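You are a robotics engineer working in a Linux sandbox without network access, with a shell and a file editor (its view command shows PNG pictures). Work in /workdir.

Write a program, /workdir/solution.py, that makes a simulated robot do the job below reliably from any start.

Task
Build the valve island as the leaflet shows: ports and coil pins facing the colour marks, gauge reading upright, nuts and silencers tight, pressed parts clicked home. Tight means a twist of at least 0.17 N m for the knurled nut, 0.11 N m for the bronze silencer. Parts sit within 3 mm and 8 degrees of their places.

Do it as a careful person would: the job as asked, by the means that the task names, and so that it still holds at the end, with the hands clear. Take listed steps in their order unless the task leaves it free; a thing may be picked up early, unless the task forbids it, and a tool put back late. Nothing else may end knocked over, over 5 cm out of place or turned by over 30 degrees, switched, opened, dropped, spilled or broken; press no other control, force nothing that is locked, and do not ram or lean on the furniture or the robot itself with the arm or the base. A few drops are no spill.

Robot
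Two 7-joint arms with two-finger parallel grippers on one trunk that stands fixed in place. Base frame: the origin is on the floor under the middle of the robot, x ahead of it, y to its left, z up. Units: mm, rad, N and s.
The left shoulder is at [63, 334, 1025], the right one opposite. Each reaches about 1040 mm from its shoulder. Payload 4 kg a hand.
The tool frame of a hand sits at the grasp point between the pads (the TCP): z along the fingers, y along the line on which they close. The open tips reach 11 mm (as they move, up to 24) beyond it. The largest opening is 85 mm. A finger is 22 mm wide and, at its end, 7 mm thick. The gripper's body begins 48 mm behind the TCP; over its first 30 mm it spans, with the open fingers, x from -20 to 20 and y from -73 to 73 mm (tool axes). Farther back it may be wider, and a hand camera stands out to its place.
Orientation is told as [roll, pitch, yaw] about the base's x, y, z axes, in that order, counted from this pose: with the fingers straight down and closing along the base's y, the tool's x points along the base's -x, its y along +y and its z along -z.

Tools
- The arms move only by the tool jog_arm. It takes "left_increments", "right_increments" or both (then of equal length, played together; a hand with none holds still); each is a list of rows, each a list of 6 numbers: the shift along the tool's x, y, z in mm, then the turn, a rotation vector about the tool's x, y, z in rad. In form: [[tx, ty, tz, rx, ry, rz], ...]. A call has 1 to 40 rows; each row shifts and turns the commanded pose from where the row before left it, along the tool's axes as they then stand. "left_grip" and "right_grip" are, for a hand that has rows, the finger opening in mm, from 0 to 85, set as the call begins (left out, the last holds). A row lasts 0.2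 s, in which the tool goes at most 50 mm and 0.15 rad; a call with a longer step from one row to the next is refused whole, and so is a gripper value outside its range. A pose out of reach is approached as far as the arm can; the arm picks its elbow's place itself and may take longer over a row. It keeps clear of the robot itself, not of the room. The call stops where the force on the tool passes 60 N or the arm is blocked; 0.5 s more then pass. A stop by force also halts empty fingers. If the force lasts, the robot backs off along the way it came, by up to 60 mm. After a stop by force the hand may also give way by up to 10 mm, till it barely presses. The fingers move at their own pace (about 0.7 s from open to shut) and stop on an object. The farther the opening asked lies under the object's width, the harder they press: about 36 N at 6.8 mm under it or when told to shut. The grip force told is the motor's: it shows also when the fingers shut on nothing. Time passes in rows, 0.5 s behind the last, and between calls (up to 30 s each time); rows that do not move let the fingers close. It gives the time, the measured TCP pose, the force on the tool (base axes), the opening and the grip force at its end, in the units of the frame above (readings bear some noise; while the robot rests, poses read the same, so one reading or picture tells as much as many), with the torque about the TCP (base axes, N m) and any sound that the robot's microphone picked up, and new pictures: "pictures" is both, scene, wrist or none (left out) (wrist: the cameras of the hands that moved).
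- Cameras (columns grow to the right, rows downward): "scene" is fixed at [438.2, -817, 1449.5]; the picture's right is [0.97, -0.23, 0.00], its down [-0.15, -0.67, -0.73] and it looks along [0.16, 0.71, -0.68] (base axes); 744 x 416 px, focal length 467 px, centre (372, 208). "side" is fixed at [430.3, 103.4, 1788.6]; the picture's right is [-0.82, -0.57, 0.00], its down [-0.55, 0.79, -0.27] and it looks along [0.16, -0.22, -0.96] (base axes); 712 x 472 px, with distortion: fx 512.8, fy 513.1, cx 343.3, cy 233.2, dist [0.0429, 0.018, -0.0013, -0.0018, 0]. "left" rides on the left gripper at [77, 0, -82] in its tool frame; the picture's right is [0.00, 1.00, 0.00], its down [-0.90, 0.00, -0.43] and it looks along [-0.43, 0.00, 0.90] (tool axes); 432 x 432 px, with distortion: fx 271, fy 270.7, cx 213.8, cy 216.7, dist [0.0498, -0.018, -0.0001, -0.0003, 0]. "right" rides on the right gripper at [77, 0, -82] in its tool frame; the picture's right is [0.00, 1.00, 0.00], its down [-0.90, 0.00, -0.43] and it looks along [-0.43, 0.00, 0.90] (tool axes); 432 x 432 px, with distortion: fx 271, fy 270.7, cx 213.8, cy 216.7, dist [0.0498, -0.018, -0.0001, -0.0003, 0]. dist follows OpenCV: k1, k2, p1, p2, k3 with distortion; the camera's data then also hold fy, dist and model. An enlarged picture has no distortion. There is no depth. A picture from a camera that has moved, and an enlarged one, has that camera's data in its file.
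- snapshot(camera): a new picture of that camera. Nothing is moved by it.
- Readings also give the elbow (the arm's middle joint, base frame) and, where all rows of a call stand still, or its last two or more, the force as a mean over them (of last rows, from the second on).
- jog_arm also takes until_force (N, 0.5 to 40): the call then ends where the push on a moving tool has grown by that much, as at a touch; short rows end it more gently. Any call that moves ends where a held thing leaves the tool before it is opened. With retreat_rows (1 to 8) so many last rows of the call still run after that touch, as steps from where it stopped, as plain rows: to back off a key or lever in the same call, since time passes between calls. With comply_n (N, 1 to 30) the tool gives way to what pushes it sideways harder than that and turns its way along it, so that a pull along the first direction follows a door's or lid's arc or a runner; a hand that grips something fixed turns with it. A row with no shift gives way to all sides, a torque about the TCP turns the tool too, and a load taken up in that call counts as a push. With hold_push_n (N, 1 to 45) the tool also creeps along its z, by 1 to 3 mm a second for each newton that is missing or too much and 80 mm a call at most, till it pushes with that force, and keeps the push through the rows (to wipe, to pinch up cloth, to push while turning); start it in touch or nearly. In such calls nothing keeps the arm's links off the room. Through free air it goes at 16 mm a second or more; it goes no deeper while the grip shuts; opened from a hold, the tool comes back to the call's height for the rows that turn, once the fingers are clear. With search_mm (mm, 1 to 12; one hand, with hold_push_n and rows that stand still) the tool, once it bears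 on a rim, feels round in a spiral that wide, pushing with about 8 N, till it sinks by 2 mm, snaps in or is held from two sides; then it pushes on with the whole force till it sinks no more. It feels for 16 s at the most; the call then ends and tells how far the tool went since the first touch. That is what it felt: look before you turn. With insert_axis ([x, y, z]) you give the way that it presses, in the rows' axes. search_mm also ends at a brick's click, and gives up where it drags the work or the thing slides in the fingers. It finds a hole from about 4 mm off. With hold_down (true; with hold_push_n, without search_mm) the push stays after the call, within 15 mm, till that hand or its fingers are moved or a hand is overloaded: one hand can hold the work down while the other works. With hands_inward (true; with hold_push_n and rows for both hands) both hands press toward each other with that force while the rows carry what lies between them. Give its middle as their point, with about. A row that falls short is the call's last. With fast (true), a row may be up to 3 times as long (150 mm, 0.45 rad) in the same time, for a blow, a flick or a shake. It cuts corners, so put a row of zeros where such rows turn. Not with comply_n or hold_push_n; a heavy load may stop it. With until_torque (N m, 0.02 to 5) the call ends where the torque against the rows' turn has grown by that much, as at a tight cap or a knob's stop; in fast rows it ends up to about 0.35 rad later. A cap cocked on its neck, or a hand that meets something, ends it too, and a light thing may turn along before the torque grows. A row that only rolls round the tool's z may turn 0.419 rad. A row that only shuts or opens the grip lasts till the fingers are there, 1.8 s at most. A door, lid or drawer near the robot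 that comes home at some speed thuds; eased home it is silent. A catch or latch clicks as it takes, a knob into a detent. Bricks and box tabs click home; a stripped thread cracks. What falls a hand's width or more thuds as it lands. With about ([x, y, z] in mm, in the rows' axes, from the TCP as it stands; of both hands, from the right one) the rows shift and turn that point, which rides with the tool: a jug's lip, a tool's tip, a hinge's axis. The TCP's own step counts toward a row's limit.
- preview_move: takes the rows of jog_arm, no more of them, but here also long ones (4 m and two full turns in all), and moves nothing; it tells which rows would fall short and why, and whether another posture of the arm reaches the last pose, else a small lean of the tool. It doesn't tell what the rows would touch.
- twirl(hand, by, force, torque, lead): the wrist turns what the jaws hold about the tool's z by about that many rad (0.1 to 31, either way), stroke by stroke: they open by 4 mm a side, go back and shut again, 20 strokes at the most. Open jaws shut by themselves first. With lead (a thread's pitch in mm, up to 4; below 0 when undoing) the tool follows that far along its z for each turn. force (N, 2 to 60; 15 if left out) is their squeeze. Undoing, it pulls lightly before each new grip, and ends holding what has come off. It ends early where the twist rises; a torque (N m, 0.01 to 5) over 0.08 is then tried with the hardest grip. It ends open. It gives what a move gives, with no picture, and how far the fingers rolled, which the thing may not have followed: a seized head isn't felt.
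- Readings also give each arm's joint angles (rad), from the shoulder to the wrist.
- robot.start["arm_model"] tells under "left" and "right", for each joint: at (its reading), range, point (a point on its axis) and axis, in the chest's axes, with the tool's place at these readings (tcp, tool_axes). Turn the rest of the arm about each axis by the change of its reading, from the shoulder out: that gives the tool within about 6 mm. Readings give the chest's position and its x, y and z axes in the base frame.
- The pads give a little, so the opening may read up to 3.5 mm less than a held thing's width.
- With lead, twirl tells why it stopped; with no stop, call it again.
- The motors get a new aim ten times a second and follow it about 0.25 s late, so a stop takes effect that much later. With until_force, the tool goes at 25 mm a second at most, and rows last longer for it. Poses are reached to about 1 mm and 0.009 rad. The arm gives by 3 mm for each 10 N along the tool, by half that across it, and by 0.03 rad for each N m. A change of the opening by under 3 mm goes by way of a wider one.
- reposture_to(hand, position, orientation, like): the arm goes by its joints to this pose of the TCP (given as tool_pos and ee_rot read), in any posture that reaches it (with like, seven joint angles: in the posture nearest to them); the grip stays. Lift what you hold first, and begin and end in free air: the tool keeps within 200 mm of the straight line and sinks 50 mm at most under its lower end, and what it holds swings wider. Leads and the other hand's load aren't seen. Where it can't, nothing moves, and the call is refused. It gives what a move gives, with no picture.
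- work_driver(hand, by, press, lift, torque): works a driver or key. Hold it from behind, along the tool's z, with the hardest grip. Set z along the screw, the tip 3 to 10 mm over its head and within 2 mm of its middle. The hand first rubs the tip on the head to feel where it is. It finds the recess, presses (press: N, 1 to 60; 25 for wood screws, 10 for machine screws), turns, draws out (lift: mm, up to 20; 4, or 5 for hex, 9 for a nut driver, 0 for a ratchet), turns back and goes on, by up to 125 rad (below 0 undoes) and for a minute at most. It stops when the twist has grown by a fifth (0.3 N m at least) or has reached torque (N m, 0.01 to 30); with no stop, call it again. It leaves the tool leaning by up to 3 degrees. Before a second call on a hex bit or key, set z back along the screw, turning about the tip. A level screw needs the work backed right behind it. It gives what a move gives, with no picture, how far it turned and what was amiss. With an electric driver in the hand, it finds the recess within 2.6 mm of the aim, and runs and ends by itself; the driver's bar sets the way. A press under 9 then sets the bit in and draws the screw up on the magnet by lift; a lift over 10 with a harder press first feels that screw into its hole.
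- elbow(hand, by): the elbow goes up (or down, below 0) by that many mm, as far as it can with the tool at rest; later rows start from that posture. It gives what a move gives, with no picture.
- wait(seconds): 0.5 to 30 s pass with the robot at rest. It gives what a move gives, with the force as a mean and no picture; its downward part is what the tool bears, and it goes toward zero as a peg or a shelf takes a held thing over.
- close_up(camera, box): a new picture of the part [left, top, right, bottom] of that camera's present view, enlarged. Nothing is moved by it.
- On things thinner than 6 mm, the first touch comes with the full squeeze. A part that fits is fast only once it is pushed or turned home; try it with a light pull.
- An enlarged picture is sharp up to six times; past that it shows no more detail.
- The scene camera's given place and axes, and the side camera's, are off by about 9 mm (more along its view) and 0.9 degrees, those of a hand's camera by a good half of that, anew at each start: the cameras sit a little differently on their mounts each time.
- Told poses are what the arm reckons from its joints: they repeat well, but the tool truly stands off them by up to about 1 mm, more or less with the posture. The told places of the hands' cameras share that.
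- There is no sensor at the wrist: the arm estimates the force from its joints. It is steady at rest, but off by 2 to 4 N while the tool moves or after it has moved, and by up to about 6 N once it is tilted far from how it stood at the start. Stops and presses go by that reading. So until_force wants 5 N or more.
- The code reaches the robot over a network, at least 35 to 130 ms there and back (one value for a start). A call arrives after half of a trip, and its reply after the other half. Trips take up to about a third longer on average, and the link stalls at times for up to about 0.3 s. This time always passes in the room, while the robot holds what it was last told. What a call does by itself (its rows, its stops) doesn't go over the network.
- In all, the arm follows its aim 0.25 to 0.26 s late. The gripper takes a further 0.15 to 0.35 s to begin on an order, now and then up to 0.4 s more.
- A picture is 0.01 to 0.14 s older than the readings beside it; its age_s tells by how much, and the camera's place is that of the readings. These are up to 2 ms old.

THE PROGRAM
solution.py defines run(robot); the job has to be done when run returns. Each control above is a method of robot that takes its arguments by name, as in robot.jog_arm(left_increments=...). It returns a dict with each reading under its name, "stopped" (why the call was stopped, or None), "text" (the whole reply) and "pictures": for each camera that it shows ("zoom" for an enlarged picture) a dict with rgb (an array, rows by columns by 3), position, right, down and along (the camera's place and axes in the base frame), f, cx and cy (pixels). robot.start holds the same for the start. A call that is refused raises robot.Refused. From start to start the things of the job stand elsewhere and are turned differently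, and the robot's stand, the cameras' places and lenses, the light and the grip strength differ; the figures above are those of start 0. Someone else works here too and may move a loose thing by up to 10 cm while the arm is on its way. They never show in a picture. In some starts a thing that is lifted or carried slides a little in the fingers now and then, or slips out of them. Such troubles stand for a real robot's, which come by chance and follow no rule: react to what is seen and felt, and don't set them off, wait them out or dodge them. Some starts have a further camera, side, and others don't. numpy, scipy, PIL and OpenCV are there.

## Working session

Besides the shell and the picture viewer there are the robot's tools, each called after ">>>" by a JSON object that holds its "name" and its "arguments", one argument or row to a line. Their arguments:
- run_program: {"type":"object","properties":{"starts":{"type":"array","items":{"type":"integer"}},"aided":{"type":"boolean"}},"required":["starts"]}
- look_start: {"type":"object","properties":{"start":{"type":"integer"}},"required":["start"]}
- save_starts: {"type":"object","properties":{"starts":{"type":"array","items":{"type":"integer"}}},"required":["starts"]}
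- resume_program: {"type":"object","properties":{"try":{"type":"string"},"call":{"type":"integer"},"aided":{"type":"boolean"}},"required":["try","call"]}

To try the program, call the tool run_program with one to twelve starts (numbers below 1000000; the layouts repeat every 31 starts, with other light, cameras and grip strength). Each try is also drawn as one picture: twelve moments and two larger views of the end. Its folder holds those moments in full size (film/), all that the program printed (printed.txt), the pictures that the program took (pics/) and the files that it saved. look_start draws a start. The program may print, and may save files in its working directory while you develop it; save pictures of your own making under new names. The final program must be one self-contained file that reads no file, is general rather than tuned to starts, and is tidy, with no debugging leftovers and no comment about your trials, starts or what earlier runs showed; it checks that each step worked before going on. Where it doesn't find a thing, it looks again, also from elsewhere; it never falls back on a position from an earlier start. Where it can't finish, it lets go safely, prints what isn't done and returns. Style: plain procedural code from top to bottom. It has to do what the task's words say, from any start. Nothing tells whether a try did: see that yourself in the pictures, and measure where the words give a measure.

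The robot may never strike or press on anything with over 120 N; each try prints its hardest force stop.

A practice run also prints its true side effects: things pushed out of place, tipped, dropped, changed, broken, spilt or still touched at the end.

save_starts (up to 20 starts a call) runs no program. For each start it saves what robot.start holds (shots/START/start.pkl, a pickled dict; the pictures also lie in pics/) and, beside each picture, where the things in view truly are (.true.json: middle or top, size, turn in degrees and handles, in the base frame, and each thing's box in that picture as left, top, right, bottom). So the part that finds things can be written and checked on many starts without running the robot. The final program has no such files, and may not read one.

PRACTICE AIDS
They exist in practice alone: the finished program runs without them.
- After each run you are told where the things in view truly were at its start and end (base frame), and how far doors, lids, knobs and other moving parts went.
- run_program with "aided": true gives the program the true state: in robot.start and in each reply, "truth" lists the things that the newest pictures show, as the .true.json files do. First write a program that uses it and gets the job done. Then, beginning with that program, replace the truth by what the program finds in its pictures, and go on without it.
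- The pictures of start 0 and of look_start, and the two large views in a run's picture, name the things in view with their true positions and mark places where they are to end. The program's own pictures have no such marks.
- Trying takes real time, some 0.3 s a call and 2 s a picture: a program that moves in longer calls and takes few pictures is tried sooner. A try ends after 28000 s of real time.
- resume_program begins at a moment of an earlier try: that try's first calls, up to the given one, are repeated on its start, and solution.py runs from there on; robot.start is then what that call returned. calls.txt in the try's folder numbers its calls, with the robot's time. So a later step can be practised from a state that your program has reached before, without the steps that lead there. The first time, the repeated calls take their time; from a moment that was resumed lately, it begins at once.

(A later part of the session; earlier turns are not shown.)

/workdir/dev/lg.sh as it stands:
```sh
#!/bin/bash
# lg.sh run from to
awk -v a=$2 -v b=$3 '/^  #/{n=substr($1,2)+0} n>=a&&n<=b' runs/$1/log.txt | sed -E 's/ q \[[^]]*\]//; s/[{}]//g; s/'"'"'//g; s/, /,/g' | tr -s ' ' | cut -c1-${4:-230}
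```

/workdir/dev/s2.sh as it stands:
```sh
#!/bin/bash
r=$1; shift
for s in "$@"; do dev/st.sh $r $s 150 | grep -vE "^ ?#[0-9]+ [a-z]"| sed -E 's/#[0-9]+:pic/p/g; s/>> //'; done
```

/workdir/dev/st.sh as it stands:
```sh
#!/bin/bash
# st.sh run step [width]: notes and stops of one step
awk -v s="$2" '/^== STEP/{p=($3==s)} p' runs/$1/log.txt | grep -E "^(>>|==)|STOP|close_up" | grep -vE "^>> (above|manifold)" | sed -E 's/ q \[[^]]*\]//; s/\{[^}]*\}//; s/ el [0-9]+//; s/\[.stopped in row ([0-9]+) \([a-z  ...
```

```bash
cd /workdir && cat src/80_handling.py
```

```text
# ---------------------------------------------------------------- taking and carrying

def feel_way(hand, poses, force, mm=3.0):
    """Moves slowly through the poses, till the push on the tool grows by a force."""
    return jog(hand, rows_through(hand, poses, mm) + still(1), until_force=force)


def raised(hand, mm):
    return shift(z=mm) @ tool_pose(hand)


def holds(hand, grasp):
    return abs(reading(hand, "width") - grasp["width"]) < 3.5


def let_go(hand, opening, rise):
    set_fingers(hand, opening)
    world["load"] = None
    move(hand, raised(hand, rise), within=25)


def pick_up(part, leg):
    """Takes a loose part, after a last look from just above it. Tells whether it is in the hand."""
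    hand, kind = leg["hand"], part["kind"]
    above = corners_of(solids_of(part))[:, 2].max() - apply(leg["from"], [0, 0, 24])[2] + 18
    map_terrain()
    if not travel(hand, shift(z=above) @ leg["from"], leg["opening"]):
        return False
    middle = centre_of(part)
    picture = photograph(hand, middle, 55)
    spin = 0 if kind in ROUND and abs(part["pose"][2, 2]) > 0.99 else 8
    screens = picture["fingers"] + screens_near(middle, part)
    pose, edges, share = fit_edges(picture, SOLIDS[kind], part["pose"], screens, shift(*middle),
                                   [5, 5, 3 * may_stand_in_hole(kind, part["pose"]), 0, 0, spin])
    correction = pose @ inv(part["pose"]) if share > 0.3 else np.eye(4)
    note("confirm", kind, edges, share, apply(correction, middle) - middle)
    if share > 0.3 and (edges < 0.36 or norm(apply(correction, middle) - middle) > 5):
        return False
    part["pose"], tool = correction @ part["pose"], correction @ leg["from"]
    for _ in range(2):
        feel_way(hand, [shift(z=max(tool_pose(hand)[2, 3] - tool[2, 3] - 3, 0)) @ tool, tool], 10, 5.0)
        if error_to(hand, tool)[0] < 2.5:
            set_fingers(hand, 0)
            if holds(hand, leg["grasp"]):
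                forget(part)
                held = inv(leg["end"]) @ leg["to"] @ twist(untwist(inv(tool) @ tool_pose(hand)) * [1, 0, 1, 0, 1, 0])
                world["load"] = {"hand": hand, "kind": kind, "grasp": leg["grasp"], "held": held}
                return True
            break
    let_go(hand, leg["opening"], above)
    return False


def nudge(part):
    """Pushes a part that no grasp can reach toward more room."""
    for plan in plan_nudges(part)[:8]:
        hand, above = plan["hand"], shift(z=50) @ plan["from"]
        make_room_for(hand)
        if can_reach(hand, [above, plan["from"], plan["to"]]):
            note("nudge", plan["cost"], plan["push"][:2, 3], plan["from"][:3, 2])
            map_terrain()
            if travel(hand, above, 0):
                feel_way(hand, [plan["from"], plan["to"]], 10, 5.0)
                if error_to(hand, plan["to"])[0] < 10:
                    part["pose"] = plan["push"] @ part["pose"]
                back = shift(*-4 * unit(plan["push"][:3, 3])) @ tool_pose(hand)
                move(hand, back, shift(z=50) @ back, mm=15, within=25)
            return


def load_pose():
    return tool_pose(world["load"]["hand"]) @ inv(world["load"]["held"])


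def load_cloud():
    """Points on the held part, in the tool's frame."""
    load = world["load"]
    return apply(inv(load["held"]), np.vstack([body["edges"][::4, :3] for body in SOLIDS[load["kind"]]]))


def carry(pose):
    """Carries the held part to a pose. Tells whether it is there, and still in the hand."""
    load = world["load"]
    map_terrain()
    return travel(load["hand"], pose @ load["held"], load=load_cloud()) and holds(load["hand"], load["grasp"])


def sight_load(picture):
    """Finds how the part now sits between the fingers. Tells whether it was made out."""
    load = world["load"]
    kind, pose = load["kind"], load_pose()
    frame = picture["tool"] @ inv(load["grasp"]["tool"]) @ load["grasp"]["axes"]
    frame[:3, 3] = apply(picture["tool"], [0, 0, 12])
    spin = 4 if load["grasp"]["width"] < 10 else 0.5

    def fitted(solids, slide, reaches=(3.0, 1.5, 0.8)):
        slid = slide is not None
        guess = frame @ slide @ inv(frame) @ pose if slid else pose
        play = [3, 0.6, 1.2, 0.5, 4, spin] if slid else [3, 0.6, 0.7, 0.4, 0.6, spin]
        seen, edges, _ = fit_edges(picture, solids, guess, picture["fingers"], frame, play, reaches, FAINT_EDGE / 3)
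        doubt = 0.05 * slid + norm(untwist(inv(frame) @ seen @ inv(pose) @ frame) * [0.016, 0, 0.006, 0, 0.25, 0])
        return {"pose": seen, "edges": edges, "doubt": doubt, "merit": edges - doubt}

    shapes = CLOSE_SHAPES.get(kind, [SOLIDS[kind]])
    fits = [fitted(solids, None, reaches) for solids in shapes for reaches in ((3.0, 1.5, 0.8), (1.0, 0.8))]
    best = max(fits, key=lambda fit: fit["merit"])
    if best["edges"] < 0.7 or best["doubt"] > 0.02:
        slides = [(solids, shift(x, 0, z) @ turn("y", angle)) for solids in shapes
                  for x in (-6, 0, 6) for z in (5, 0, -5, -10) for angle in (-24, -12, 0, 12, 24)]
        slides.sort(key=lambda slide: -fitted(*slide, (3.0,))["merit"])
        best = max([best] + [fitted(*slide) for slide in slides[:10]], key=lambda fit: fit["merit"])
    note("in hand", kind, best["edges"], *np.split(untwist(inv(frame) @ best["pose"] @ inv(pose) @ frame) * [1, 1, 1, 57, 57, 57], 2))
    if best["edges"] < 0.33:
        return False
    load["held"] = inv(best["pose"]) @ picture["tool"]
    return True


def ease_off(hand, free_force):
    """Backs up till the tool no longer presses down."""
    push = reading(hand, "contact_force")[2] - free_force
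    if push > 4:
        jog(hand, rows_through(hand, [raised(hand, 0.3 * (push - 2))], 3.0) + still(1))


def put_down(pose, opening):
    """Stands the held part on the bench."""
    load = world["load"]
    hand, kind = load["hand"], load["kind"]
    if not carry(shift(z=25) @ pose):
        return
    sight_load(photograph(hand, apply(tool_pose(hand), [0, 0, 15]), 55))
    move(hand, shift(z=12) @ pose @ load["held"])
    free_force = reading(hand, "contact_force")[2]
    feel_way(hand, [shift(z=-2) @ pose @ load["held"]], 6, 2.0)
    ease_off(hand, free_force)
    add_part(kind, pose, False)
    let_go(hand, opening, 70)


def add_part(kind, pose, fitted):
    part = {"kind": kind, "pose": pose, "level": apply(pose, corners_of(SOLIDS[kind]))[:, 2].min(),
            "score": 1.0 if fitted else SURE_SCORE, "share": 0.7, "range": 400.0, "fitted": fitted}
    world["parts"].append(part)
    return part


# ---------------------------------------------------------------- fitting

def sight_manifold(picture, hand, place):
    """The manifold's pose as the arm reckons it in its present posture, from what shows round a place."""
    manifold = world["manifold"][hand]
    fitted = [part for part in world["parts"] if part["fitted"]]
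    solids = [body for body in LANDMARKS if norm(body["corners"][0, :2] - place[:2]) < 85]
    for part in fitted:
        if norm(np.subtract(part["place"], place)[:2]) < 85:
            solids += [moved(body, part["place"]) for body in SOLIDS[part["kind"]]]
    screens = picture["fingers"] + placed(SOLIDS[world["load"]["kind"]], load_pose())
    pose, edges, share = fit_edges(picture, solids, manifold, screens, manifold @ shift(*place),
                                   [1.5, 1.5, 0.4, 0, 0, 0.2], (2.5, 1.5, 0.8))
    note("manifold", edges, share, apply(pose, place) - apply(manifold, place))
    return pose if edges > 0.35 else manifold


def lead_in(place):
    """Sets the held part on its pins, stem or port. Gives its goal as the arm reckons it, or None."""
    load = world["load"]
    hand, kind = load["hand"], load["kind"]
    rim, entered = ENTRY[kind.split()[-1]]
    goal = world["manifold"][hand] @ shift(*place)

    def height():
        return load_pose()[2, 3] - goal[2, 3]

    for _ in range(3):
        aside = apply(turn("z", heading_of(goal @ load["held"])), [-20, 0, 0])
        hover = shift(*aside[:2], rim + 18) @ goal
        map_terrain()
        points = np.vstack([hand_cloud(round(load["grasp"]["width"]))[0], load_cloud()])
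        hover = shift(z=max(depth_in_terrain((hover @ load["held"])[None], points, 2)[0] + 5, 0)) @ hover
        if not carry(hover):
            return None
        picture = photograph(hand, apply(tool_pose(hand), [0, 0, 25]), 68)
        if not sight_load(picture):
            return None
        if kind == "gauge":
            load["held"] = inv(read_needle(picture, load_pose())) @ picture["tool"]
        goal = sight_manifold(picture, hand, place) @ shift(*place)
        if not has_room(goal @ load["held"], load["grasp"]["width"]):
            return None
        if not move(hand, *(shift(z=z) @ goal @ load["held"] for z in (height(), rim + 5)), mm=20, within=0.7):
            return None
        load["free force"], world["clicked"] = reading(hand, "contact_force")[2], False
        note("above", untwist(inv(goal) @ load_pose()))
        feel_way(hand, [raised(hand, -rim - 8)], 6)
        note("touch", untwist(inv(goal) @ load_pose()))
        if height() > entered and holds(hand, load["grasp"]) and not world["clicked"]:
            jog(hand, still(3), hold_push_n=8, search_mm=3, insert_axis=(-tool_pose(hand)[2, :3]).tolist())
            note("search", untwist(inv(goal) @ load_pose()))
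        if not holds(hand, load["grasp"]):
            return None
        if height() < entered or world["clicked"]:
            return goal
        if feel_way(hand, [raised(hand, 15)], 25, 5.0)["stopped"] and height() < rim:
            return goal
    return None


def press_home(goal, opening):
    """Presses the held part till it clicks: in the grip, or else from above with shut fingers."""
    load = world["load"]
    hand = load["hand"]
    if not world["clicked"]:
        feel_way(hand, [raised(hand, goal[2, 3] - load_pose()[2, 3] - 9)], 22, 2.0)
        note("press", world["clicked"], untwist(inv(goal) @ load_pose()))
    ease_off(hand, load["free force"])
    let_go(hand, opening, 80)
    if world["clicked"]:
        return
    corners = apply(goal, corners_of(SOLIDS[load["kind"]]))
    top = corners[corners[:, 2] > corners[:, 2].max() - 0.5].mean(0)
    choices = [(heading, lean) for heading in range(-90, 91, 15) for lean in (8, 16, 24)]
    tools = np.array([aimed(top, heading, lean) @ shift(9, 0, -fingertip(0)) for heading, lean in choices])
    tool = tools[np.argmin(strain(hand, tools, 30) + crowding(tools, 0) + [lean / 10 for _, lean in choices])]
    map_terrain(parts=world["parts"] + [{"kind": load["kind"], "pose": shift(z=12) @ goal}])
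    set_fingers(hand, 0)
    if travel(hand, shift(z=25) @ tool):
        feel_way(hand, [shift(z=-10) @ tool], 30, 2.0)
        note("top press", world["clicked"], tool_pose(hand)[2, 3] - tool[2, 3])
        move(hand, raised(hand, 40), mm=15, within=25)


def wrench_pose(seat, thread, heading, height, x=0.0, y=0.0):
    """The tool round a screwed part, with its fingertips at one of the thread's heights."""
    tips = aimed([3 + x, y, thread[height]], 0, thread["lean"])
    return seat @ turn("z", heading) @ tips @ shift(z=-fingertip(24))


def roll_down(hand, seat, thread, heading, rounds):
    """Spins a part down its thread: each pad in turn strokes past it, as a thumb and a finger would."""
    middle = wrench_pose(seat, thread, heading, "rolling")
    move(hand, middle, mm=10)
    lap = [wrench_pose(seat, thread, heading, "rolling", side * x, -4 * side) for side in (1, -1) for x in (-12, 12)]
    jog(hand, still(2) + rows_of([tool_pose(hand), *lap * rounds, middle]) + still(1), thread["opening"])
    set_fingers(hand, 33)


def tighten_once(hand, seat, thread, heading):
    """One stroke with the hardest grip. Gives the twists that the part stood fast against.

    Once it no longer turns along, its corners force the pads apart. The twist is then at its
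    height, and is read as what the arm is relieved of on letting go.
    """
    poses = [wrench_pose(seat, thread, heading - angle, "tightening", 1) for angle in range(-STROKE, STROKE + 1, 6)]
    move(hand, poses[0], within=1.0)
    set_fingers(hand, 0)
    least, twists = reading(hand, "width"), []
    for row in rows_of(poses):
        least = min(least, reading(hand, "width"))
        if least < 15 or jog(hand, [row] + still(1))["stopped"]:
            break
        if reading(hand, "width") > least + 0.6:
            loaded = moment_about(hand, seat)
            note("climb", float(least), float(reading(hand, "width")))
            set_fingers(hand, 33)
            twists.append(loaded - moment_about(hand, seat))
            note("twist", twists[-1])
            if twists[-1] > 1.2 * thread["twist"]:
                return twists
            set_fingers(hand, 0)
            least = reading(hand, "width")
    set_fingers(hand, 33)
    return twists


def moment_about(hand, seat):
    arm = tool_pose(hand)[:3, 3] - seat[:3, 3]
    return reading(hand, "moment")[2] + np.cross(arm / 1000, reading(hand, "contact_force"))[2]


def screw_home(hand, thread, seat):
    """Starts the held part's thread, spins it down and tightens it. Gives the twist that it stood."""
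    start = tool_pose(hand)
    jog(hand, rows_of([seat @ turn("z", -angle) @ inv(seat) @ start for angle in np.linspace(0, FIRST_TURN, 7)]))
    ease_off(hand, world["load"]["free force"])
    let_go(hand, 33, 30)
    headings = np.arange(-90, 91, 10)
    sweeps = np.array([[wrench_pose(seat, thread, heading + angle, "tightening") for heading in headings]
                       for angle in (-STROKE, 0, STROKE)])
    heading = headings[sum(strain(hand, poses, 0) + np.minimum(crowding(poses, 33), 20) for poses in sweeps).argmin()]
    ready = wrench_pose(seat, thread, heading, "rolling")
    if not move(hand, shift(z=35) @ ready, ready, mm=20):
        raise RuntimeError("the fingers could not get round a part to screw it down")
    twists, latest = [], []
    for rounds in (thread["rounds"], 4, 0, 8, 0, 16, 0):
        if rounds and not latest:
            roll_down(hand, seat, thread, heading, rounds)
        latest = tighten_once(hand, seat, thread, heading)
        twists += latest
        if max(twists, default=0) > 1.2 * thread["twist"] or len(twists) > 5:
            break
    move(hand, raised(hand, 50))
    return max(twists, default=0)


def sits_right(picture, kind, goal, own=None):
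    """A part's pose near its goal, or None if it isn't there; and whether that is close enough."""
    middle = apply(goal, middle_of(kind))
    spin = 0 if kind in ROUND else 5
    pose, edges, _ = fit_edges(picture, SOLIDS[kind], goal, picture["fingers"] + screens_near(middle, own),
                               shift(*middle), [2, 2, 1, 1, 1, spin], (3.0, 2.0, 1.0))
    pose = read_needle(picture, pose) if kind == "gauge" else pose
    error = untwist(inv(goal) @ pose)
    note("sits", kind, edges, error[:3], np.degrees(error[3:]))
    return (pose, norm(error[:3]) < 3 and np.degrees(norm(error[3:])) < 6) if edges > 0.35 else (None, False)


def fit_load(place, opening):
    """Fits the held part at its place, lets go and looks at it. Tells whether it is on the island."""
    hand, kind = world["load"]["hand"], world["load"]["kind"]
    goal = lead_in(place)
    if goal is None:
        return False
    if kind in THREADS:
        fast = screw_home(hand, THREADS[kind], goal) >= THREADS[kind]["twist"]
    elif kind == "coil":
        fast = False
        ease_off(hand, world["load"]["free force"])
        let_go(hand, opening, 50)
    else:
        press_home(goal, opening)
        fast = world["clicked"]
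    picture = look_at(hand, apply(goal, middle_of(kind)), heading_of(tool_pose(hand)), 180, 55)
    pose, right = sits_right(picture, kind, goal)
    if pose is None and not fast:
        return False
    if kind in THREADS and not fast:
        world["faults"].append(f"a {kind} did not stand the twist asked for")
    elif not (right if kind == "coil" else fast):
        add_part(kind, pose, False)
        return False
    add_part(kind, world["bench"] @ shift(*place), True)["place"] = place
    return True
```

```bash
cd /workdir && cat src/90_job.py
```

```text
# ---------------------------------------------------------------- the job

def loose(kind):
    return [part for part in parts_of(kind) if not part["fitted"]]


def choose_part(kind, goal):
    """The loose part of a kind that is easiest to bring to the goal."""
    def effort(part):
        legs = plan_legs(part, goal, thorough=False)
        return (legs[0]["cost"] if legs else 20) + 8 * part.get("misses", 0) + 10 * (part["score"] < SURE_SCORE)

    return loose(kind)[0] if len(loose(kind)) == 1 else min(loose(kind), key=effort)


def fetch(part, goal, direct=True):
    """Looks closely at a loose part and picks it up. Gives the plan that it followed, or None."""
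    kind, spot, misses = part["kind"], centre_of(part), part.get("misses", 0)
    legs = plan_legs(part, goal, thorough=False)
    hand = legs[0]["hand"] if legs else HANDS[int(spot[1] < 0)]
    heading = heading_of(legs[0]["from"]) if legs else bearing(hand, spot)
    take_stock(look_at(hand, spot, heading + (0, 40, -40)[misses % 3], own=part))
    part = min(loose(kind), key=lambda part: norm(centre_of(part) - spot), default=None)
    if part is None or norm(centre_of(part) - spot) > 40:
        return None
    part["misses"] = misses + 1
    legs = plan_legs(part, goal, direct=direct)
    skipped = 2 * max(misses - 1, 0)
    for leg in (legs[skipped:] + legs[:skipped])[:15]:
        hand = leg["hand"]
        make_room_for(hand)
        if can_reach(hand, [shift(z=70) @ leg["from"], leg["from"], shift(z=70) @ leg["from"],
                            shift(z=60) @ leg["to"], leg["to"]]):
            note("leg", kind, leg, part)
            return leg if pick_up(part, leg) else None
    nudge(part)
    return None


def clear_hand():
    """Stands a part that is still held on the bench; looks for one that has slipped out."""
    load = world["load"]
    hand, kind = load["hand"], load["kind"]
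    if reading(hand, "width") > 4:
        map_terrain()
        spot = min(free_spots(), key=lambda spot: norm(spot - tool_pose(hand)[:2, 3]))
        load["grasp"] = {**load["grasp"], "width": float(reading(hand, "width"))}
        rests = attitudes(kind, True) + [rest for rest in attitudes(kind, False) if tilt_of(rest) > 80]
        rest = max((rest @ spin for rest in rests for spin in symmetries(kind, FINGERS_DOWN)),
                   key=lambda rest: np.sum(rest[:3, :3] * load_pose()[:3, :3]))
        put_down(settled(kind, shift(*spot) @ rest, BENCH_HEIGHT), load["grasp"]["width"] + 14)
    if world["load"] and reading(hand, "width") > 4:
        raise RuntimeError(f"the {kind} could not be carried on")
    if world["load"]:
        world["load"] = None
        below = np.r_[apply(tool_pose(hand), [0, 0, 15])[:2], BENCH_HEIGHT + 15]
        move(hand, raised(hand, max(900 - tool_pose(hand)[2, 3], 0)), within=25)
        take_stock(look_at(hand, below, bearing(hand, below), 280))


def gets_hemmed_in(part):
    """Whether the parts that are fitted before it would leave the hand much less room to take it."""
    if abs(apply(inv(world["bench"]), centre_of(part))[0]) > 130:
        return False
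    last = max(index for index, (kind, _) in enumerate(STEPS) if kind == part["kind"])
    costs = []
    for steps in (STEPS[:last], []):
        map_terrain(parts=[{"kind": kind, "pose": world["bench"] @ shift(*place)} for kind, place in steps])
        costs.append(stances(part["kind"], part["pose"])["cost"].min())
        if costs[0] < 7:
            return False
    return costs[0] > costs[1] + 3


def bring_forward():
    """Stands such parts in the open as the growing island would put out of reach."""
    for _ in range(6):
        part = next(filter(gets_hemmed_in, world["parts"]), None)
        if part is None:
            break
        leg = fetch(part, world["bench"] @ shift(*dict(STEPS)[part["kind"]]), direct=False)
        if leg:
            put_down(leg["end"], leg["release"])
        if world["load"]:
            clear_hand()
    map_terrain()


def do_step(kind, place):
    """Brings one part to its place and fits it, trying anew after any mishap."""
    goal, searches = world["bench"] @ shift(*place), 0
    for _ in range(12):
        while not loose(kind):
            if searches == 3:
                raise RuntimeError(f"no loose {kind} was found")
            searches += 1
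            search_bench(kind)
        leg = fetch(choose_part(kind, goal), goal)
        if leg is None:
            continue
        if not leg["last"]:
            put_down(leg["end"], leg["release"])
        elif fit_load(place, leg["release"]):
            return
        if world["load"]:
            clear_hand()
    raise RuntimeError(f"the {kind} could not be fitted")


def inspect():
    """Looks the finished island over once more, and notes the parts that are not at their places."""
    for hand, y in (("left", 81), ("left", -27), ("right", -170)):
        manifold = world["manifold"][hand]
        picture = look_at(hand, apply(manifold, [0, y, 30]), 0, 200, 100)
        for part in world["parts"]:
            if part["fitted"] and abs(part["place"][1] - y) < 65:
                if not sits_right(picture, part["kind"], manifold @ shift(*part["place"]), part)[1]:
                    world["faults"].append(f"a {part['kind']} was not seen to sit right")


def withdraw():
    """Stands on the bench whatever is still held, and takes both hands clear."""
    for action in [clear_hand] * bool(world["load"]) + [lambda: park("left"), lambda: park("right")]:
        try:
            action()
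        except (RuntimeError, world["robot"].Refused) as trouble:
            print(f"While withdrawing: {trouble}.")


def run(robot):
    world.clear()
    world.update({"robot": robot, "reading": robot.start, "lens": robot.start["pictures"], "manifold": {},
                  "mount error": {hand: np.eye(4) for hand in HANDS}, "parts": [], "load": None, "searches": 0,
                  "clicked": False, "faults": []})
    steps = list(STEPS)
    try:
        get_bearings()
        bring_forward()
        while steps:
            do_step(*steps[0])
            steps.pop(0)
        inspect()
    except (RuntimeError, robot.Refused) as trouble:
        world["faults"] += [str(trouble)] + [f"a {kind} is not fitted" for kind, _ in steps]
    withdraw()
    print("Not done: " + "; ".join(world["faults"]) + "." if world["faults"] else "The valve island is built.")
```

```bash
cd /workdir && cat src/00_head.py src/20_models.py src/30_arms.py
```

```text
"""Builds the valve island: valves and plate, coils, nuts, silencers, then gauge and coupling.

Lengths are in mm. A pose is a 4 x 4 matrix, in the base frame unless said otherwise.
"""
from functools import lru_cache

import cv2
import numpy as np
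from numpy.linalg import inv, norm
from scipy.optimize import least_squares
from scipy.spatial.transform import Rotation

HANDS = ("left", "right")
SIDE = {"left": 1, "right": -1}

# All that is known of the robot and the bench; filled in as the job goes on.
world = {}


def note(*a): pass
# ---------------------------------------------------------------- the things

# The manifold's frame lies on its top at the middle station; x points away from the colour marks.
BENCH_HEIGHT = 740.0
MANIFOLD_HEIGHT = 36.0
STATIONS = (108.0, 54.0, 0.0, -54.0, -108.0)
EXHAUST_PORTS = ((26.0, -162.0), (-26.0, -162.0))
GAUGE_PORT = (26.0, -220.0)
AIR_PORT = (-30.0, -220.0)
VALVE_COLOURS = ("red", "yellow", "green", "blue")


# A part's frame lies under its middle or bore, and is turned like the manifold's once it is fitted.
def valve_solids(colour):
    solids = [box(-30, 30, -15, 15, 0, 9.5), box(-29.7, 29.7, -14.7, 14.7, 9.5, 27.8, colour),
              drum(4.5, 4.5, 28, 58, at=shift(8)), drum(4, 4, 58, 69.5, at=shift(8)),
              drum(3, 3, 27.8, 28, at=shift(-23.3))]
    for side in (-1, 1):
        port = shift(0, 7 * side, 18) @ turn("y", -90)
        solids += [drum(5, 5, 30, 37.3, at=port), drum(5, 5, 37.3, 39.3, at=port),
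                   box(-8, 20, 13 * side - 1.2, 13 * side + 1.2, 27.8, 30, colour)]
    return solids


def silencer_solids(collar):
    cone = drum(9.5, 8.5, 17, 42.4, "bronze")
    cone["edges"][cone["edges"][:, 2] > 42, -1] = True       # its top is rounded off
    return [cone, collar, drum(6.3, 6.3, 0, 8, "yellow")]


SOLIDS = {
    **{colour + " valve": valve_solids(colour) for colour in VALVE_COLOURS},
    "plate": [box(-29.7, 29.7, -14.7, 14.7, 0.3, 15.8, "black"), box(-30, 30, -15, 15, 0, 9.5, "black"),
              drum(2.8, 2.8, -0.1, 0, "black", shift(21)), drum(2.8, 2.8, -0.1, 0, "black", shift(-21))],
    "coil": [box(-16, 12, -10.8, 10.8, 0, 30, "black"), drum(5, 5, 30, 30.1, "black"), drum(5, 5, -0.1, 0, "black"),
             box(-26, -16, -3.2, 3.2, 23.2, 24), box(-26, -16, 5.1, 5.9, 7.7, 14), box(-26, -16, -5.9, -5.1, 7.7, 14)],
    "nut": [drum(11.9, 11.9, 3, 14.2, "yellow"), drum(10, 10, 0, 3, "yellow"),
            drum(4.3, 4.3, 14.9, 15), drum(4.3, 4.3, -0.1, 0)],
    "silencer": silencer_solids(drum(10.6, 10.6, 8, 17, "yellow")),
    "coupling": [drum(11.5, 11.5, 25.5, 45.3, "blue"), drum(10.2, 10.2, 14, 25.5), drum(5, 5, 0, 14),
                 drum(9, 9, 45.3, 52), drum(5.4, 5.4, 52, 52.1, "blue")],
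    "gauge": [drum(19.7, 19.7, 22, 40, "black"), drum(18.1, 18.1, 40, 40.1, "white"), drum(7, 7, 14, 22),
              drum(4, 4, 0, 14)],
}
# From close by it shows how a silencer's hexagon is turned.
CLOSE_SHAPES = {"silencer": [silencer_solids(drum(11.5, 11.5, 8, 17, "yellow", turn("z", spin), 6))
                             for spin in range(0, 60, 10)]}
KEY_COLOUR = {**{colour + " valve": colour for colour in VALVE_COLOURS}, "plate": "black", "coil": "black",
              "nut": "yellow", "silencer": "bronze", "coupling": "blue", "gauge": "white"}
COUNT = {kind: {"coil": 4, "nut": 4, "silencer": 2}.get(kind, 1) for kind in SOLIDS}
ROUND = ("nut", "silencer", "coupling", "gauge")
STEM_LENGTH = {"silencer": 8.0, "coupling": 14.0, "gauge": 14.0}
DIAL_HEIGHT = 40.0
NEEDLE_HEADING = 135.0      # where the gauge's needle rests when its dial reads upright

# What is fixed to the bench, in the manifold's frame.
BENCH = box(-278, 226, -651, 545, -37, -36)
MANIFOLD = box(-52, 52, -250, 135, -36, 0)
BLOCK = box(-48, 67, -432, -317, -36, -16)
SCREW_TABS = [box(24, 46, -265, 151, -36, -31), box(-46, -24, -265, 151, -36, -31), box(-1, 20, -446, -303, -36, -31)]
MANIFOLD_PAINTED = ([box(-53, -43, -121, 121, -14, 0)],
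                    [drum(9, 9, 0, 2, at=shift(*port)) for port in (GAUGE_PORT, AIR_PORT)],
                    [box(-15, 15, station - 9, station + 9, -1, 0) for station in STATIONS])
WALL = box(224, 400, -800, 700, -36, 900)

# The leaflet's frame lies at the middle of its lower edge, its z running up the sheet.
LEAFLET_LEAN = 15.0
LEAFLET = box(0, 3, -210, 210, 0, 303)
LEAFLET_PRINT = box(0, 1, -205, 205, 40, 303)
LEAFLET_FOOT = placed([box(0, 121, -210, 210, 0, 3)], turn("y", -LEAFLET_LEAN))[0]


# The steps of the leaflet, in its order: each part and its place in the manifold's frame.
STEPS = ([(colour + " valve", (0, y, 0)) for colour, y in zip(VALVE_COLOURS, STATIONS)]
         + [("plate", (0, STATIONS[4], 0))]
         + [("coil", (8, y, 28)) for y in STATIONS[:4]]
         + [("nut", (8, y, 58)) for y in STATIONS[:4]]
         + [("silencer", (*port, -7.7)) for port in EXHAUST_PORTS]
         + [("gauge", (*GAUGE_PORT, -12)), ("coupling", (*AIR_PORT, -12))])

# How far above its place a part meets the rim of its pins, stem or port, and how far once it has entered.
ENTRY = {"valve": (8.0, 4.5), "plate": (8.0, 4.5), "coil": (42.0, 30.0), "nut": (12.0, 9.8),
         "silencer": (8.0, 6.8), "gauge": (13.5, 10.5), "coupling": (13.5, 10.5)}

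# For screwing: the hand's lean, its opening and fingertip height while rolling, the rounds that it takes,
# the fingertip height while tightening, and the twist that counts as tight (N m).
THREADS = {"nut": {"lean": 25, "opening": 26.5, "rolling": 7.5, "rounds": 27, "tightening": 7.0, "twist": 0.17},
           "silencer": {"lean": 16, "opening": 21.0, "rolling": 27.0, "rounds": 17, "tightening": 13.0, "twist": 0.11}}
STROKE = 36         # degrees that a tightening stroke goes to either side
FIRST_TURN = 40     # degrees that start a thread before the part is let go

# What the manifold's top shows round the places of the parts.
LANDMARKS = ([box(-15, 15, y - 9, y + 9, 0, 0.1) for y in STATIONS]
             + [drum(3, 3, 0.1, 0.2, at=shift(x, y)) for x in (-9, 0, 9) for y in STATIONS]
             + [drum(6.5, 6.5, 0, 0.1, at=shift(*port)) for port in EXHAUST_PORTS]
             + [drum(bore + rim, bore + rim, top - 0.1, top, at=shift(*port))
                for rim, top in ((4.1, 1.4), (0, 1.5)) for port, bore in ((GAUGE_PORT, 4.3), (AIR_PORT, 5.3))])


def middle_of(kind):
    """The middle of a part's coloured body."""
    return next(body for body in SOLIDS[kind] if body["colour"])["corners"].mean(0)


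def fingertip(opening):
    """How far the fingertips reach beyond the TCP."""
    return np.sqrt(57.15 ** 2 - (opening / 2 - 5) ** 2) - 32.8


def slab(half_width, lower, upper):
    """A body of one width between two cuts, each given as (from y, to y, z)."""
    rings = [np.array([[-half_width, y0, z], [half_width, y0, z], [half_width, y1, z], [-half_width, y1, z]], float)
             for y0, y1, z in (lower, upper)]
    return solid(*rings, None)


def finger_solids(opening):
    """Both fingers in the tool's frame: pad, back, knuckle, links and root."""
    tip, y = fingertip(opening), opening / 2
    finger = [box(-11, 11, y, y + 7.3, tip - 38, tip), slab(8, (y, y + 14, tip - 33), (y, y + 12, tip - 9)),
              slab(13.5, (y + 2, y + 28, tip - 44), (y + 2, y + 14, tip - 33)),
              slab(19.5, (5, 21, -77), (y + 1, y + 15, tip - 38)),
              slab(13.5, (40, 73, -78), (y + 14, y + 28, tip - 44)), box(-20, 20, 0, 28, -78, -48)]
    return finger + placed(finger, turn("z", 180))


# The rest of the hand: palm, cable box, camera, the wrist's own camera; and rings round the last link.
HAND_BOXES = [box(-32, 32, -68, 68, -95, -72), box(-56, -37, -20, 20, -118, -82), box(37, 97, -17, 17, -118, -80),
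              box(40, 85, -47, 47, -170, -138)]
HAND_RINGS = corners_of([drum(46, 50, z, z - 15, sides=14) for z in range(-95, -380, -30)])
# ---------------------------------------------------------------- arms

FINGERS_DOWN = turn("x", 180)       # the hand's camera is on the side away from the robot
UPPER_ARM = 421.0
FOREARM = 314.5
WRIST_BEHIND_TCP = 309.5
CAMERA_LEAN = 25.5
CAMERA_MOUNT = shift(77, 0, -82) @ turn("y", -CAMERA_LEAN) @ turn("z", 90)
REST_JOINTS = [-1.12, 0.61, -1.47, 1.77, 0.67, 1.27, -0.49]     # either arm at rest, its elbow up and out


def command(name, **arguments):
    reply = getattr(world["robot"], name)(**arguments)
    if "left_tool_pos" in reply:
        world["reading"] = reply
    if any(line.startswith("heard") and "snap" in line for line in reply["text"].splitlines()):
        world["clicked"] = True
    return reply


def reading(hand, name):
    return np.array(world["reading"][hand + "_" + name], float)


def tool_pose(hand):
    roll, pitch, yaw = np.degrees(reading(hand, "ee_rot"))
    return shift(*reading(hand, "tool_pos")) @ turn("z", yaw) @ turn("y", pitch) @ turn("x", roll) @ turn("y", 180)


def aimed(point, heading, lean):
    """The tool at a point, its fingers leaning toward a heading, its camera on top."""
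    return shift(*point) @ turn("z", heading) @ turn("y", -lean) @ FINGERS_DOWN


def shoulder(hand):
    return np.array([60.0, 330.0 * SIDE[hand], 1025.0])


def bearing(hand, point):
    way = np.asarray(point)[..., :2] - shoulder(hand)[:2]
    return np.degrees(np.arctan2(way[..., 1], way[..., 0]))


def wrapped(degrees):
    return (degrees + 180) % 360 - 180


def wrist(poses):
    return poses[..., :3, 3] - WRIST_BEHIND_TCP * poses[..., :3, 2]


def heading_of(poses):
    """Where the tool's camera would point to if the tool were set upright."""
    axes = poses[..., :3, :3] * [1, -1, -1]
    return np.degrees(np.arctan2(axes[..., 1, 0] - axes[..., 0, 1], axes[..., 0, 0] + axes[..., 1, 1]))


def wrist_turn(hand, poses):
    """How far the last joint is turned at each pose, if the elbow stands up and out."""
    way = wrist(poses) - shoulder(hand)
    span = np.clip(norm(way, axis=-1, keepdims=True), 250, 725)
    outward = unit(np.cross([0, 0, SIDE[hand]], way))
    to_elbow = unit(outward + SIDE[hand] * np.cross(unit(way), outward))
    along = (span ** 2 + FOREARM ** 2 - UPPER_ARM ** 2) / (2 * span)
    forearm = along * unit(way) - np.sqrt(FOREARM ** 2 - along ** 2) * to_elbow
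    return np.degrees(np.arctan2(*(np.sum(forearm * poses[..., :3, axis], -1) for axis in (1, 0))))


def coordinates(hand, pose, turned=None):
    """Place, lean and heading, the heading counted so that no move crosses the last joint's stop."""
    turned = wrist_turn(hand, pose) if turned is None else turned
    middle = bearing(hand, wrist(pose)) - 50 * SIDE[hand]
    heading = middle + wrapped(heading_of(pose) - turned - middle) + turned
    lean = untwist(pose @ FINGERS_DOWN @ turn("z", -heading))
    return np.r_[pose[:3, 3], lean[3:], heading]


def path_through(hand, poses, mm, rad, turned=None):
    """The poses, with steps of at most mm and rad filled in between."""
    stages = [coordinates(hand, poses[0], turned)]
    for pose in poses[1:]:
        first = stages[-1]
        way = coordinates(hand, pose) - first
        if abs(wrapped(way[6])) < 35:
            way[6] = wrapped(way[6])
        count = int(np.ceil(max(norm(way[:3]) / mm, (norm(way[3:6]) + abs(np.radians(way[6]))) / rad) - 1e-6))
        stages += [first + way * (i + 1) / count for i in range(count)]
    return [twist(stage) @ turn("z", stage[6]) @ FINGERS_DOWN for stage in stages]


def rows_of(path):
    return [untwist(inv(a) @ b).tolist() for a, b in zip(path, path[1:])]


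def rows_through(hand, poses, mm=45.0, rad=0.13):
    """The rows that take the tool from where it is through the poses."""
    last_joint = np.degrees(reading(hand, "joint angles")[6])
    return rows_of(path_through(hand, [tool_pose(hand), *poses], mm, rad, -SIDE[hand] * last_joint))


def jog(hand, rows, grip=None, **options):
    if grip is not None:
        options[hand + "_grip"] = float(np.clip(grip, 0, 85))
    for first in range(0, len(rows), 40):
        reply = command("jog_arm", **{hand + "_increments": rows[first:first + 40]}, **options)
        if reply["stopped"]:
            break
    return reply


def still(count):
    return [[0.0] * 6] * count


def set_fingers(hand, opening):
    jog(hand, still(1), opening)


def error_to(hand, pose):
    """How far the tool is from a pose, in mm and degrees."""
    error = untwist(inv(tool_pose(hand)) @ pose)
    return norm(error[:3]), np.degrees(norm(error[3:]))


def move(hand, *poses, mm=45.0, rad=0.13, grip=None, within=3.0):
    """Goes through the poses and trims the last one. Tells whether the tool got there."""
    reply = jog(hand, rows_through(hand, poses, mm, rad) + still(1), grip)
    for _ in range(4):
        off, askew = error_to(hand, poses[-1])
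        if reply["stopped"] or off > 25 or askew > 10 or (off < within and askew < within):
            break
        reply = jog(hand, rows_through(hand, poses[-1:], 10.0) + still(1))
    off, askew = error_to(hand, poses[-1])
    return not reply["stopped"] and off < 3 and askew < 3


def viewpoint(point, distance, heading, lean=CAMERA_LEAN):
    """The tool pose from which the hand's camera looks straight at a point."""
    camera = aimed([0, 0, 0], heading, lean) @ CAMERA_MOUNT
    return aimed(np.asarray(point) - apply(camera, [0, 0, distance]), heading, lean)


def rest_pose(hand):
    return aimed([450, 400 * SIDE[hand], 1000], 0, 5)
```

```bash
cd /workdir && for r in 31 35 37 42 43 44 38 40 39 32; do echo "== $r: pop $(grep -c 'pop' runs/016_start$r/log.txt) thud $(grep -c thud runs/016_start$r/log.txt)"; grep -n 'pop' runs/016_start$r/log.txt | cut -c1-200; done; dev/s2.sh 016_start38 16
```

```text
== 31: pop 0 thud 0
== 35: pop 0 thud 1
== 37: pop 0 thud 0
== 42: pop 1 thud 0
500:  #382 fit_load/screw_home/roll_down {'right': 32, 'right_grip': 26.5} t 791.5 [670.8, -85.9, 863.0] 50/25 F [-2.3, -0.4, -0.8] M -0.15 w 26.5 0.0 q [-0.2  1.  -1.1  1.4  0.9  0.8 -0. ] el 1244  [
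== 43: pop 0 thud 0
== 44: pop 0 thud 0
== 38: pop 0 thud 0
== 40: pop 1 thud 0
451:  #345 fit_load/screw_home/roll_down {'right': 32, 'right_grip': 26.5} t 690.9 [620.8, 17.7, 862.6] 60/25 F [1.3, -0.1, -1.4] M 0.19 w 26.2 0.0 q [-0.1  1.2 -1.3  1.4  1.2  0.9 -0.2] el 1202  ['he
== 39: pop 0 thud 0
== 32: pop 0 thud 0
== STEP 16 coupling call 503 t 926.5 real 2087 parts 17
p85 LEG coupling right c2.1 w23 o37/37 30/50>50/50 [ 910.4 -273.94 740. ] tilt0 score0.44
p86 confirm coupling 0.89 1.0 [ 0.43 -0.11 -0. ]
p87 in hand coupling 0.8 [-0.12 -1. 0.07] [ 0.25 0. -0.06]
touch [ 0.85 -0.08 6.59 -0. -0. -0. ]
press False [ 1.55 0.87 4.01 0.01 -0.01 -0. ]
top press False 2.13
p88 sits coupling 0.82 [2.3 0.49 0.73] [ 0.3 -0.14 -0. ]
p89 LEG coupling right c0.0 w23 o37/37 40/20>40/20 [ 690.68 -245.87 764.72] tilt0 score0.34
p90 confirm coupling 0.72 1.0 [-0.73 -0.34 1.7 ]
p91 in hand coupling 0.73 [-0.17 -0.95 0.55] [ 0.29 0.14 -0.01]
touch [ 0.63 -0.39 7.56 0.01 -0. 0. ]
press False [ 2.11 1.24 3.2 0.01 -0.01 -0. ]
top press False 3.6
p92 sits coupling 0.82 [2.37 1.62 0.21] [ 0.24 -0.23 -0. ]
p93 LEG coupling right c0.0 w23 o37/37 40/20>40/20 [ 690.77 -244.73 763.93] tilt0 score0.34
p94 confirm coupling 0.66 1.0 [-0.8 -0.54 0.95]
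p95 in hand coupling 0.71 [-1.14 -0.65 0.43] [ 0. -0.8 -0.01]
touch [-0.69 -0.23 8.95 0. 0. 0.01]
press False [ 1.74 0.91 2.58 0.01 -0.01 0.01]
top press False 2.42
p96 sits coupling 0.81 [3.07 1.64 0. ] [ 0.25 -0.22 -0. ]
p97 LEG coupling right c0.0 w23 o37/37 40/20>40/20 [ 691.45 -244.73 763.9 ] tilt0 score0.34
p98 confirm coupling 0.66 1.0 [-0.87 -0.44 0.89]
p99 in hand coupling 0.76 [-1.64 -0.74 0.19] [ 0.05 -2.48 0.01]
touch [-0.25 -0.28 6.35 0. 0.01 0. ]
press False [ 1.61 0.96 3.67 0. -0. 0. ]
top press False 2.41
p100 sits coupling 0.82 [2.22 1.47 0.68] [ 0.18 -0.18 -0. ]
p101 LEG coupling right c0.0 w23 o37/37 40/20>40/20 [ 690.51 -244.88 764.59] tilt0 score0.34
p102 confirm coupling 0.68 1.0 [-0.87 -0.57 1.56]
p103 in hand coupling 0.76 [-0.87 -0.72 0.44] [ 0.08 -0.35 0. ]
touch [ 0.55 0.27 5.4 0. -0. 0. ]
press False [ 1.84 1.38 3.83 0.01 -0.01 0.01]
top press False 4.46
p104 sits coupling 0.77 [3.45 2.74 0.31] [ 0.08 -0.06 -0. ]
p105 LEG coupling right c0.0 w23 o37/37 40/20>40/20 [ 691.65 -243.77 764.07] tilt0 score0.34
p106 confirm coupling 0.64 1.0 [-0.74 -0.6 2.53]
p107 in hand coupling 0.74 [-1.3 -0.74 0.43] [0.11 0.61 0.01]
touch [ 0.34 0.27 7.65 0.01 -0. 0. ]
press False [ 2.1 1.28 3.09 0.01 -0.01 0. ]
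top press False 3.8
p108 sits coupling 0.8 [2.57 2.16 0.43] [ 0.19 -0.27 -0. ]
p109 LEG coupling right c0.0 w23 o37/37 40/20>40/20 [ 690.83 -244.22 764.25] tilt0 score0.34
p110 confirm coupling 0.65 1.0 [-0.72 -0.59 1.77]
p111 in hand coupling 0.74 [-1.01 -1.06 0.43] [ 0.05 -0.02 0.01]
touch [0.41 0.38 7.05 0. 0. 0. ]
press False [ 1.96 1.32 3.48 0.01 -0.01 0. ]
top press False 4.15
p112 sits coupling 0.79 [3.14 2.11 0.39] [ 0.17 -0.25 -0. ]
p113 LEG coupling right c0.0 w23 o37/37 40/20>40/20 [ 691.66 -244.49 764.26] tilt0 score0.34
p114 confirm coupling 0.63 1.0 [-0.66 -0.48 2.28]
p115 in hand coupling 0.73 [-1.32 -0.81 0.54] [0.17 0.38 0.02]
touch [ 0.53 0.07 6.65 -0. -0. -0. ]
press False [ 1.96 1.5 3.48 0. -0.01 -0. ]
top press False 4.08
p116 sits coupling 0.79 [3.29 2.62 0.41] [-0. -0.26 -0. ]
p117 LEG coupling right c0.0 w23 o37/37 40/20>40/20 [ 691.61 -243.9 764.25] tilt0 score0.34
p118 confirm coupling 0.63 1.0 [-1. -0.58 2.24]
p119 in hand coupling 0.72 [-0.65 -1.01 0.39] [0.16 0.73 0.01]
touch [ 0.06 -0.13 5.71 0. 0. 0. ]
press False [ 1.85 1.31 3.56 0.01 -0.01 0. ]
top press False 4.22
p120 sits coupling 0.78 [2.92 2.53 0.39] [ 0.12 -0.38 -0. ]
p121 LEG coupling right c0.0 w23 o37/37 40/20>40/20 [ 691.39 -244.02 764.19] tilt0 score0.34
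p122 confirm coupling 0.65 1.0 [-0.66 -0.44 2.39]
p123 in hand coupling 0.78 [-0.97 -0.86 0.65] [ 0.35 2.38 -0. ]
touch [ 0.66 -0.41 7.58 -0. -0.01 -0. ]
press False [ 2.17 1.12 3.32 -0. -0.01 0. ]
top press False 4.04
p124 sits coupling 0.8 [2.93 2.15 0.37] [ 0.18 -0.26 -0. ]
p125 LEG coupling right c0.0 w23 o37/37 40/20>40/20 [ 691.03 -244.16 764.15] tilt0 score0.34
p126 confirm coupling 0.65 1.0 [-0.49 -0.53 2.05]
p127 in hand coupling 0.76 [-1.29 -0.87 0.3 ] [ 0.12 -0.05 0.02]
touch [-0.11 -0.19 5.44 0. 0.01 0. ]
press False [ 2.21 1.37 4.48 0. -0.01 0. ]
top press False 4.48
p128 sits coupling 0.8 [2.62 2.02 0.55] [ 0.07 -0.32 0. ]
p129 LEG coupling right c0.0 w23 o37/37 40/20>40/20 [ 690.96 -244.26 764.29] tilt0 score0.34
p130 confirm coupling 0.65 1.0 [-0.59 -0.69 2.03]
p131 in hand coupling 0.73 [-0.56 -0.44 0.54] [0.14 0.25 0.01]
touch [ 0.33 0.26 6.59 -0. 0. 0. ]
press False [ 1.93 1.68 3.42 0. -0.01 0. ]
top press False 3.66
p132 sits coupling 0.8 [3.07 1.61 0.41] [ 0.23 -0.23 -0. ]
```

```bash
cd /workdir && dev/lg.sh 016_start38 510 530 260
```

```text
 #510 fetch/pick_up/feel_way right: 11,until_force: 10 t 940.9 [899.5,-281.2,781.6] 30/50 F [-0.5,-0.1,0.0] M 0.13 w 37.5 0.1 el 1069 
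 #511 fetch/pick_up/set_fingers right: 1,right_grip: 0.0 t 942.4 [899.4,-281.0,781.9] 30/50 F [-0.5,0.4,0.2] M 0.19 w 22.8 21.9 el 1069 
 #512 carry/travel/move right: 10 t 945.2 [667.2,-270.9,837.7] 50/50 F [0.2,0.6,0.2] M -0.07 w 22.8 21.9 el 1131 
 #513 fit_load/lead_in close_up pic87
>> in hand coupling 0.8 [-0.12 -1. 0.07] [ 0.25 0. -0.06]
>> manifold 0.67 0.82 [-0.27 0.03 0.09]
 #514 fit_load/lead_in/move right: 3 t 946.7 [679.2,-255.9,824.6] 50/50 F [0.1,1.0,-0.5] M 0.03 w 22.8 21.6 el 1130 
>> above [ 0.24 -0.05 18.82 0. -0. -0. ]
 #515 fit_load/lead_in/feel_way right: 9,until_force: 6 t 948.6 [679.9,-255.9,812.4] 50/50 F [0.5,0.4,-4.3] M -0.03 w 22.8 21.8 el 1125 STOP ["stopped in row 7 (right hand): the force on the tool changed by as much as was asked; the commanded pose now lies on 
>> touch [ 0.85 -0.08 6.59 -0. -0. -0. ]
 #516 fit_load/press_home/feel_way right: 9,until_force: 22 t 951.0 [680.1,-255.4,809.6] 50/51 F [-4.0,-0.1,13.2] M 0.1 w 22.8 21.6 el 1120 
>> press False [ 1.55 0.87 4.01 0.01 -0.01 -0. ]
 #517 fit_load/press_home/ease_off right: 3 t 952.2 [680.2,-255.4,809.6] 50/51 F [-2.6,0.4,8.8] M 0.04 w 22.8 21.1 el 1121 
 #518 press_home/let_go/set_fingers right: 1,right_grip: 37.0 t 953.9 [680.2,-255.4,809.7] 50/51 F [-0.3,0.5,0.8] M -0.03 w 36.8 0.0 el 1121 
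 #519 press_home/let_go/move right: 3 t 955.1 [679.9,-255.2,883.4] 50/50 F [-0.5,-0.2,0.6] M -0.11 w 36.8 0.0 el 1161 
 #520 fit_load/press_home/set_fingers right: 1,right_grip: 0.0 t 956.6 [679.9,-255.2,883.2] 50/50 F [-0.6,-0.5,0.8] M -0.07 w 0.0 18.2 el 1161 
 #521 press_home/travel/move right: 11 t 959.5 [692.9,-244.0,866.4] 30/8 F [-0.8,0.3,0.1] M 0.01 w 0.0 17.6 el 1234 
 #522 fit_load/press_home/feel_way right: 19,until_force: 30 t 963.9 [696.8,-243.9,843.3] 30/9 F [-0.5,-1.2,15.0] M 0.2 w 0.0 12.2 el 1224 
>> top press False 2.13
 #523 fit_load/press_home/move right: 4 t 965.3 [694.9,-243.4,871.8] 30/8 F [-1.0,-0.1,-0.6] M -0.09 w 0.0 17.7 el 1237 
 #524 look_at/can_reach/in_reach preview_move [every row is in reach]
 #525 look_at/travel/move right: 4,right_grip: 85.0 t 967.1 [653.8,-265.9,869.5] 30/30 F [-1.5,0.2,0.4] M -0.2 w 85.1 0.1 el 1254 
 #526 fit_load/look_at close_up pic88
>> sits coupling 0.82 [2.3 0.49 0.73] [ 0.3 -0.14 -0. ]
 #527 look_at/can_reach/in_reach preview_move [every row is in reach]
 #528 look_at/travel/move right: 4,right_grip: 85.0 t 972.6 [659.1,-272.8,889.5] 40/30 F [-0.3,-0.6,-0.2] M 0.03 w 85.1 0.0 el 1227 
 #529 fetch/look_at close_up pic89
 #530 fetch/can_reach/in_reach preview_move [every row is in reach]
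>> LEG coupling right c0.0 w23 o37/37 40/20>40/20 [ 690.68 -245.87 764.72] tilt0 score0.34
```

```bash
cd /workdir && for r in 37 43 44 32; do dev/s2.sh 016_start$r 16 | grep -E "STEP|touch|press|search" | tr '\n' ';' | cut -c1-900; echo; done; for r in 2 3 10 15; do dev/s2.sh 014_start$r 16 | grep -E "STEP|touch|press|search|LEG" | tr '\n' ';' | cut -c1-600; echo; done
```

```text
== STEP 16 coupling call 473 t 912.5 real 1956 parts 17;touch [ 0.23 0.2 6.11 -0. -0. -0. ];press False [ 1.07 0.52 4.13 -0. -0.01 -0. ];top press False 2.37;touch [ 0.12 -0.16 5.46 -0. 0. 0.01];press True [ 0.73 0.42 0.07 0. -0.01 0.01];

== STEP 16 coupling call 545 t 992.1 real 2177 parts 17;touch [-0.08 0.26 8.58 -0. 0. 0. ];press False [ 1.64 0.22 3.32 -0. -0.01 0. ];top press False 1.39;touch [-0.44 0.19 5.94 -0.01 -0. 0. ];press False [ 1. 1.08 3.67 -0. -0.01 0. ];top press False 2.11;touch [-0.11 0.21 6.53 -0. 0. 0. ];press False [ 0.27 0.3 3.27 -0. -0.01 0. ];top press False 1.82;touch [-0.41 0.85 8.25 0. 0. 0. ];press False [ 0.69 0.97 2.77 0. -0.01 0. ];top press False 1.66;touch [-0.25 0.63 6. -0. 0.01 0. ];press False [ 1.23 1.18 3.52 -0. 0. 0. ];top press False 1.93;touch [-0.05 0.53 5.3 -0. -0. -0. ];press False [ 1.23 1.1 3.83 0. -0.01 -0. ];top press False 1.7;touch [-0.29 0.85 5.31 0. 0. -0. ];press False [ 0.76 1.39 3.04 0. -0. -0. ];top press True -1.63;

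== STEP 16 coupling call 503 t 999.6 real 2235 parts 17;touch [ 0.95 0.22 5.85 0.01 -0. 0. ];press False [ 2.07 1.29 4.26 0.01 -0.01 0. ];top press False 3.45;touch [ 0.12 -0.25 5.97 0. -0. -0. ];press False [ 0.45 0.02 3.49 0. -0. -0. ];top press False 2.17;touch [ 0.78 0.03 12.4 -0. -0. 0. ];search [ 1.39 0.56 2.35 0.01 -0. 0.01];press True [ 1.23 0.8 -0.45 0.01 -0.01 0.02];

== STEP 16 coupling call 504 t 925.8 real 2080 parts 17;touch [ 0.41 0.03 7.57 0. 0. -0. ];press False [ 1.39 0.64 4.29 0. -0. 0. ];top press False 2.89;touch [-0.16 0.11 12.13 0. 0. 0. ];search [ 1.08 0.65 1.86 0.01 -0. 0.02];press True [ 1.16 0.45 -0.22 0.01 -0.01 0.02];

== STEP 16 coupling call 478 t 888.8 real 1449 parts 17;p91 LEG coupling right c0.0 w23 o37/37 40/10>50/10 [ 483.52 -430.4 740. ] tilt0 score0.44;touch [ 0.03 0.11 9.57 -0. 0. 0. ];search [ 0.1 -0.37 2.36 -0. 0.01 -0.02];press True [ 0.37 0.18 -0.92 -0. -0. -0.01];

== STEP 16 coupling call 466 t 865.6 real 1483 parts 17;p85 LEG coupling right c0.0 w23 o37/37 60/10>50/10 [ 546.26 -130.85 740. ] tilt0 score0.47;touch [-0.13 -0.71 9.13 -0. 0. -0. ];search [ 1.62 0.24 2.66 -0.01 -0. -0. ];press True [ 1.88 0.01 -1.83 -0.01 -0.01 0. ];

== STEP 16 coupling call 467 t 887.3 real 1498 parts 17;p91 LEG coupling right c0.0 w23 o37/37 50/10>40/10 [ 568.08 -229.95 740. ] tilt0 score0.30;touch [ 0.2 0.31 13.26 0.01 -0. 0. ];search [-0.11 -0.14 2.46 0.01 0. -0.02];press True [ 0.76 -0.18 -1.51 0.01 -0.01 0. ];

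== STEP 16 coupling call 494 t 950.1 real 1599 parts 17;p95 LEG coupling right c5.2 w23 o37/37 -180/-17>-120/-50 [ 688.51 -112.91 742.71] tilt33 score0.33;touch [ 1.18 0.26 5.25 0. -0.01 -0. ];press True [ 1.79 0.16 0.1 -0. -0.01 -0. ];
```

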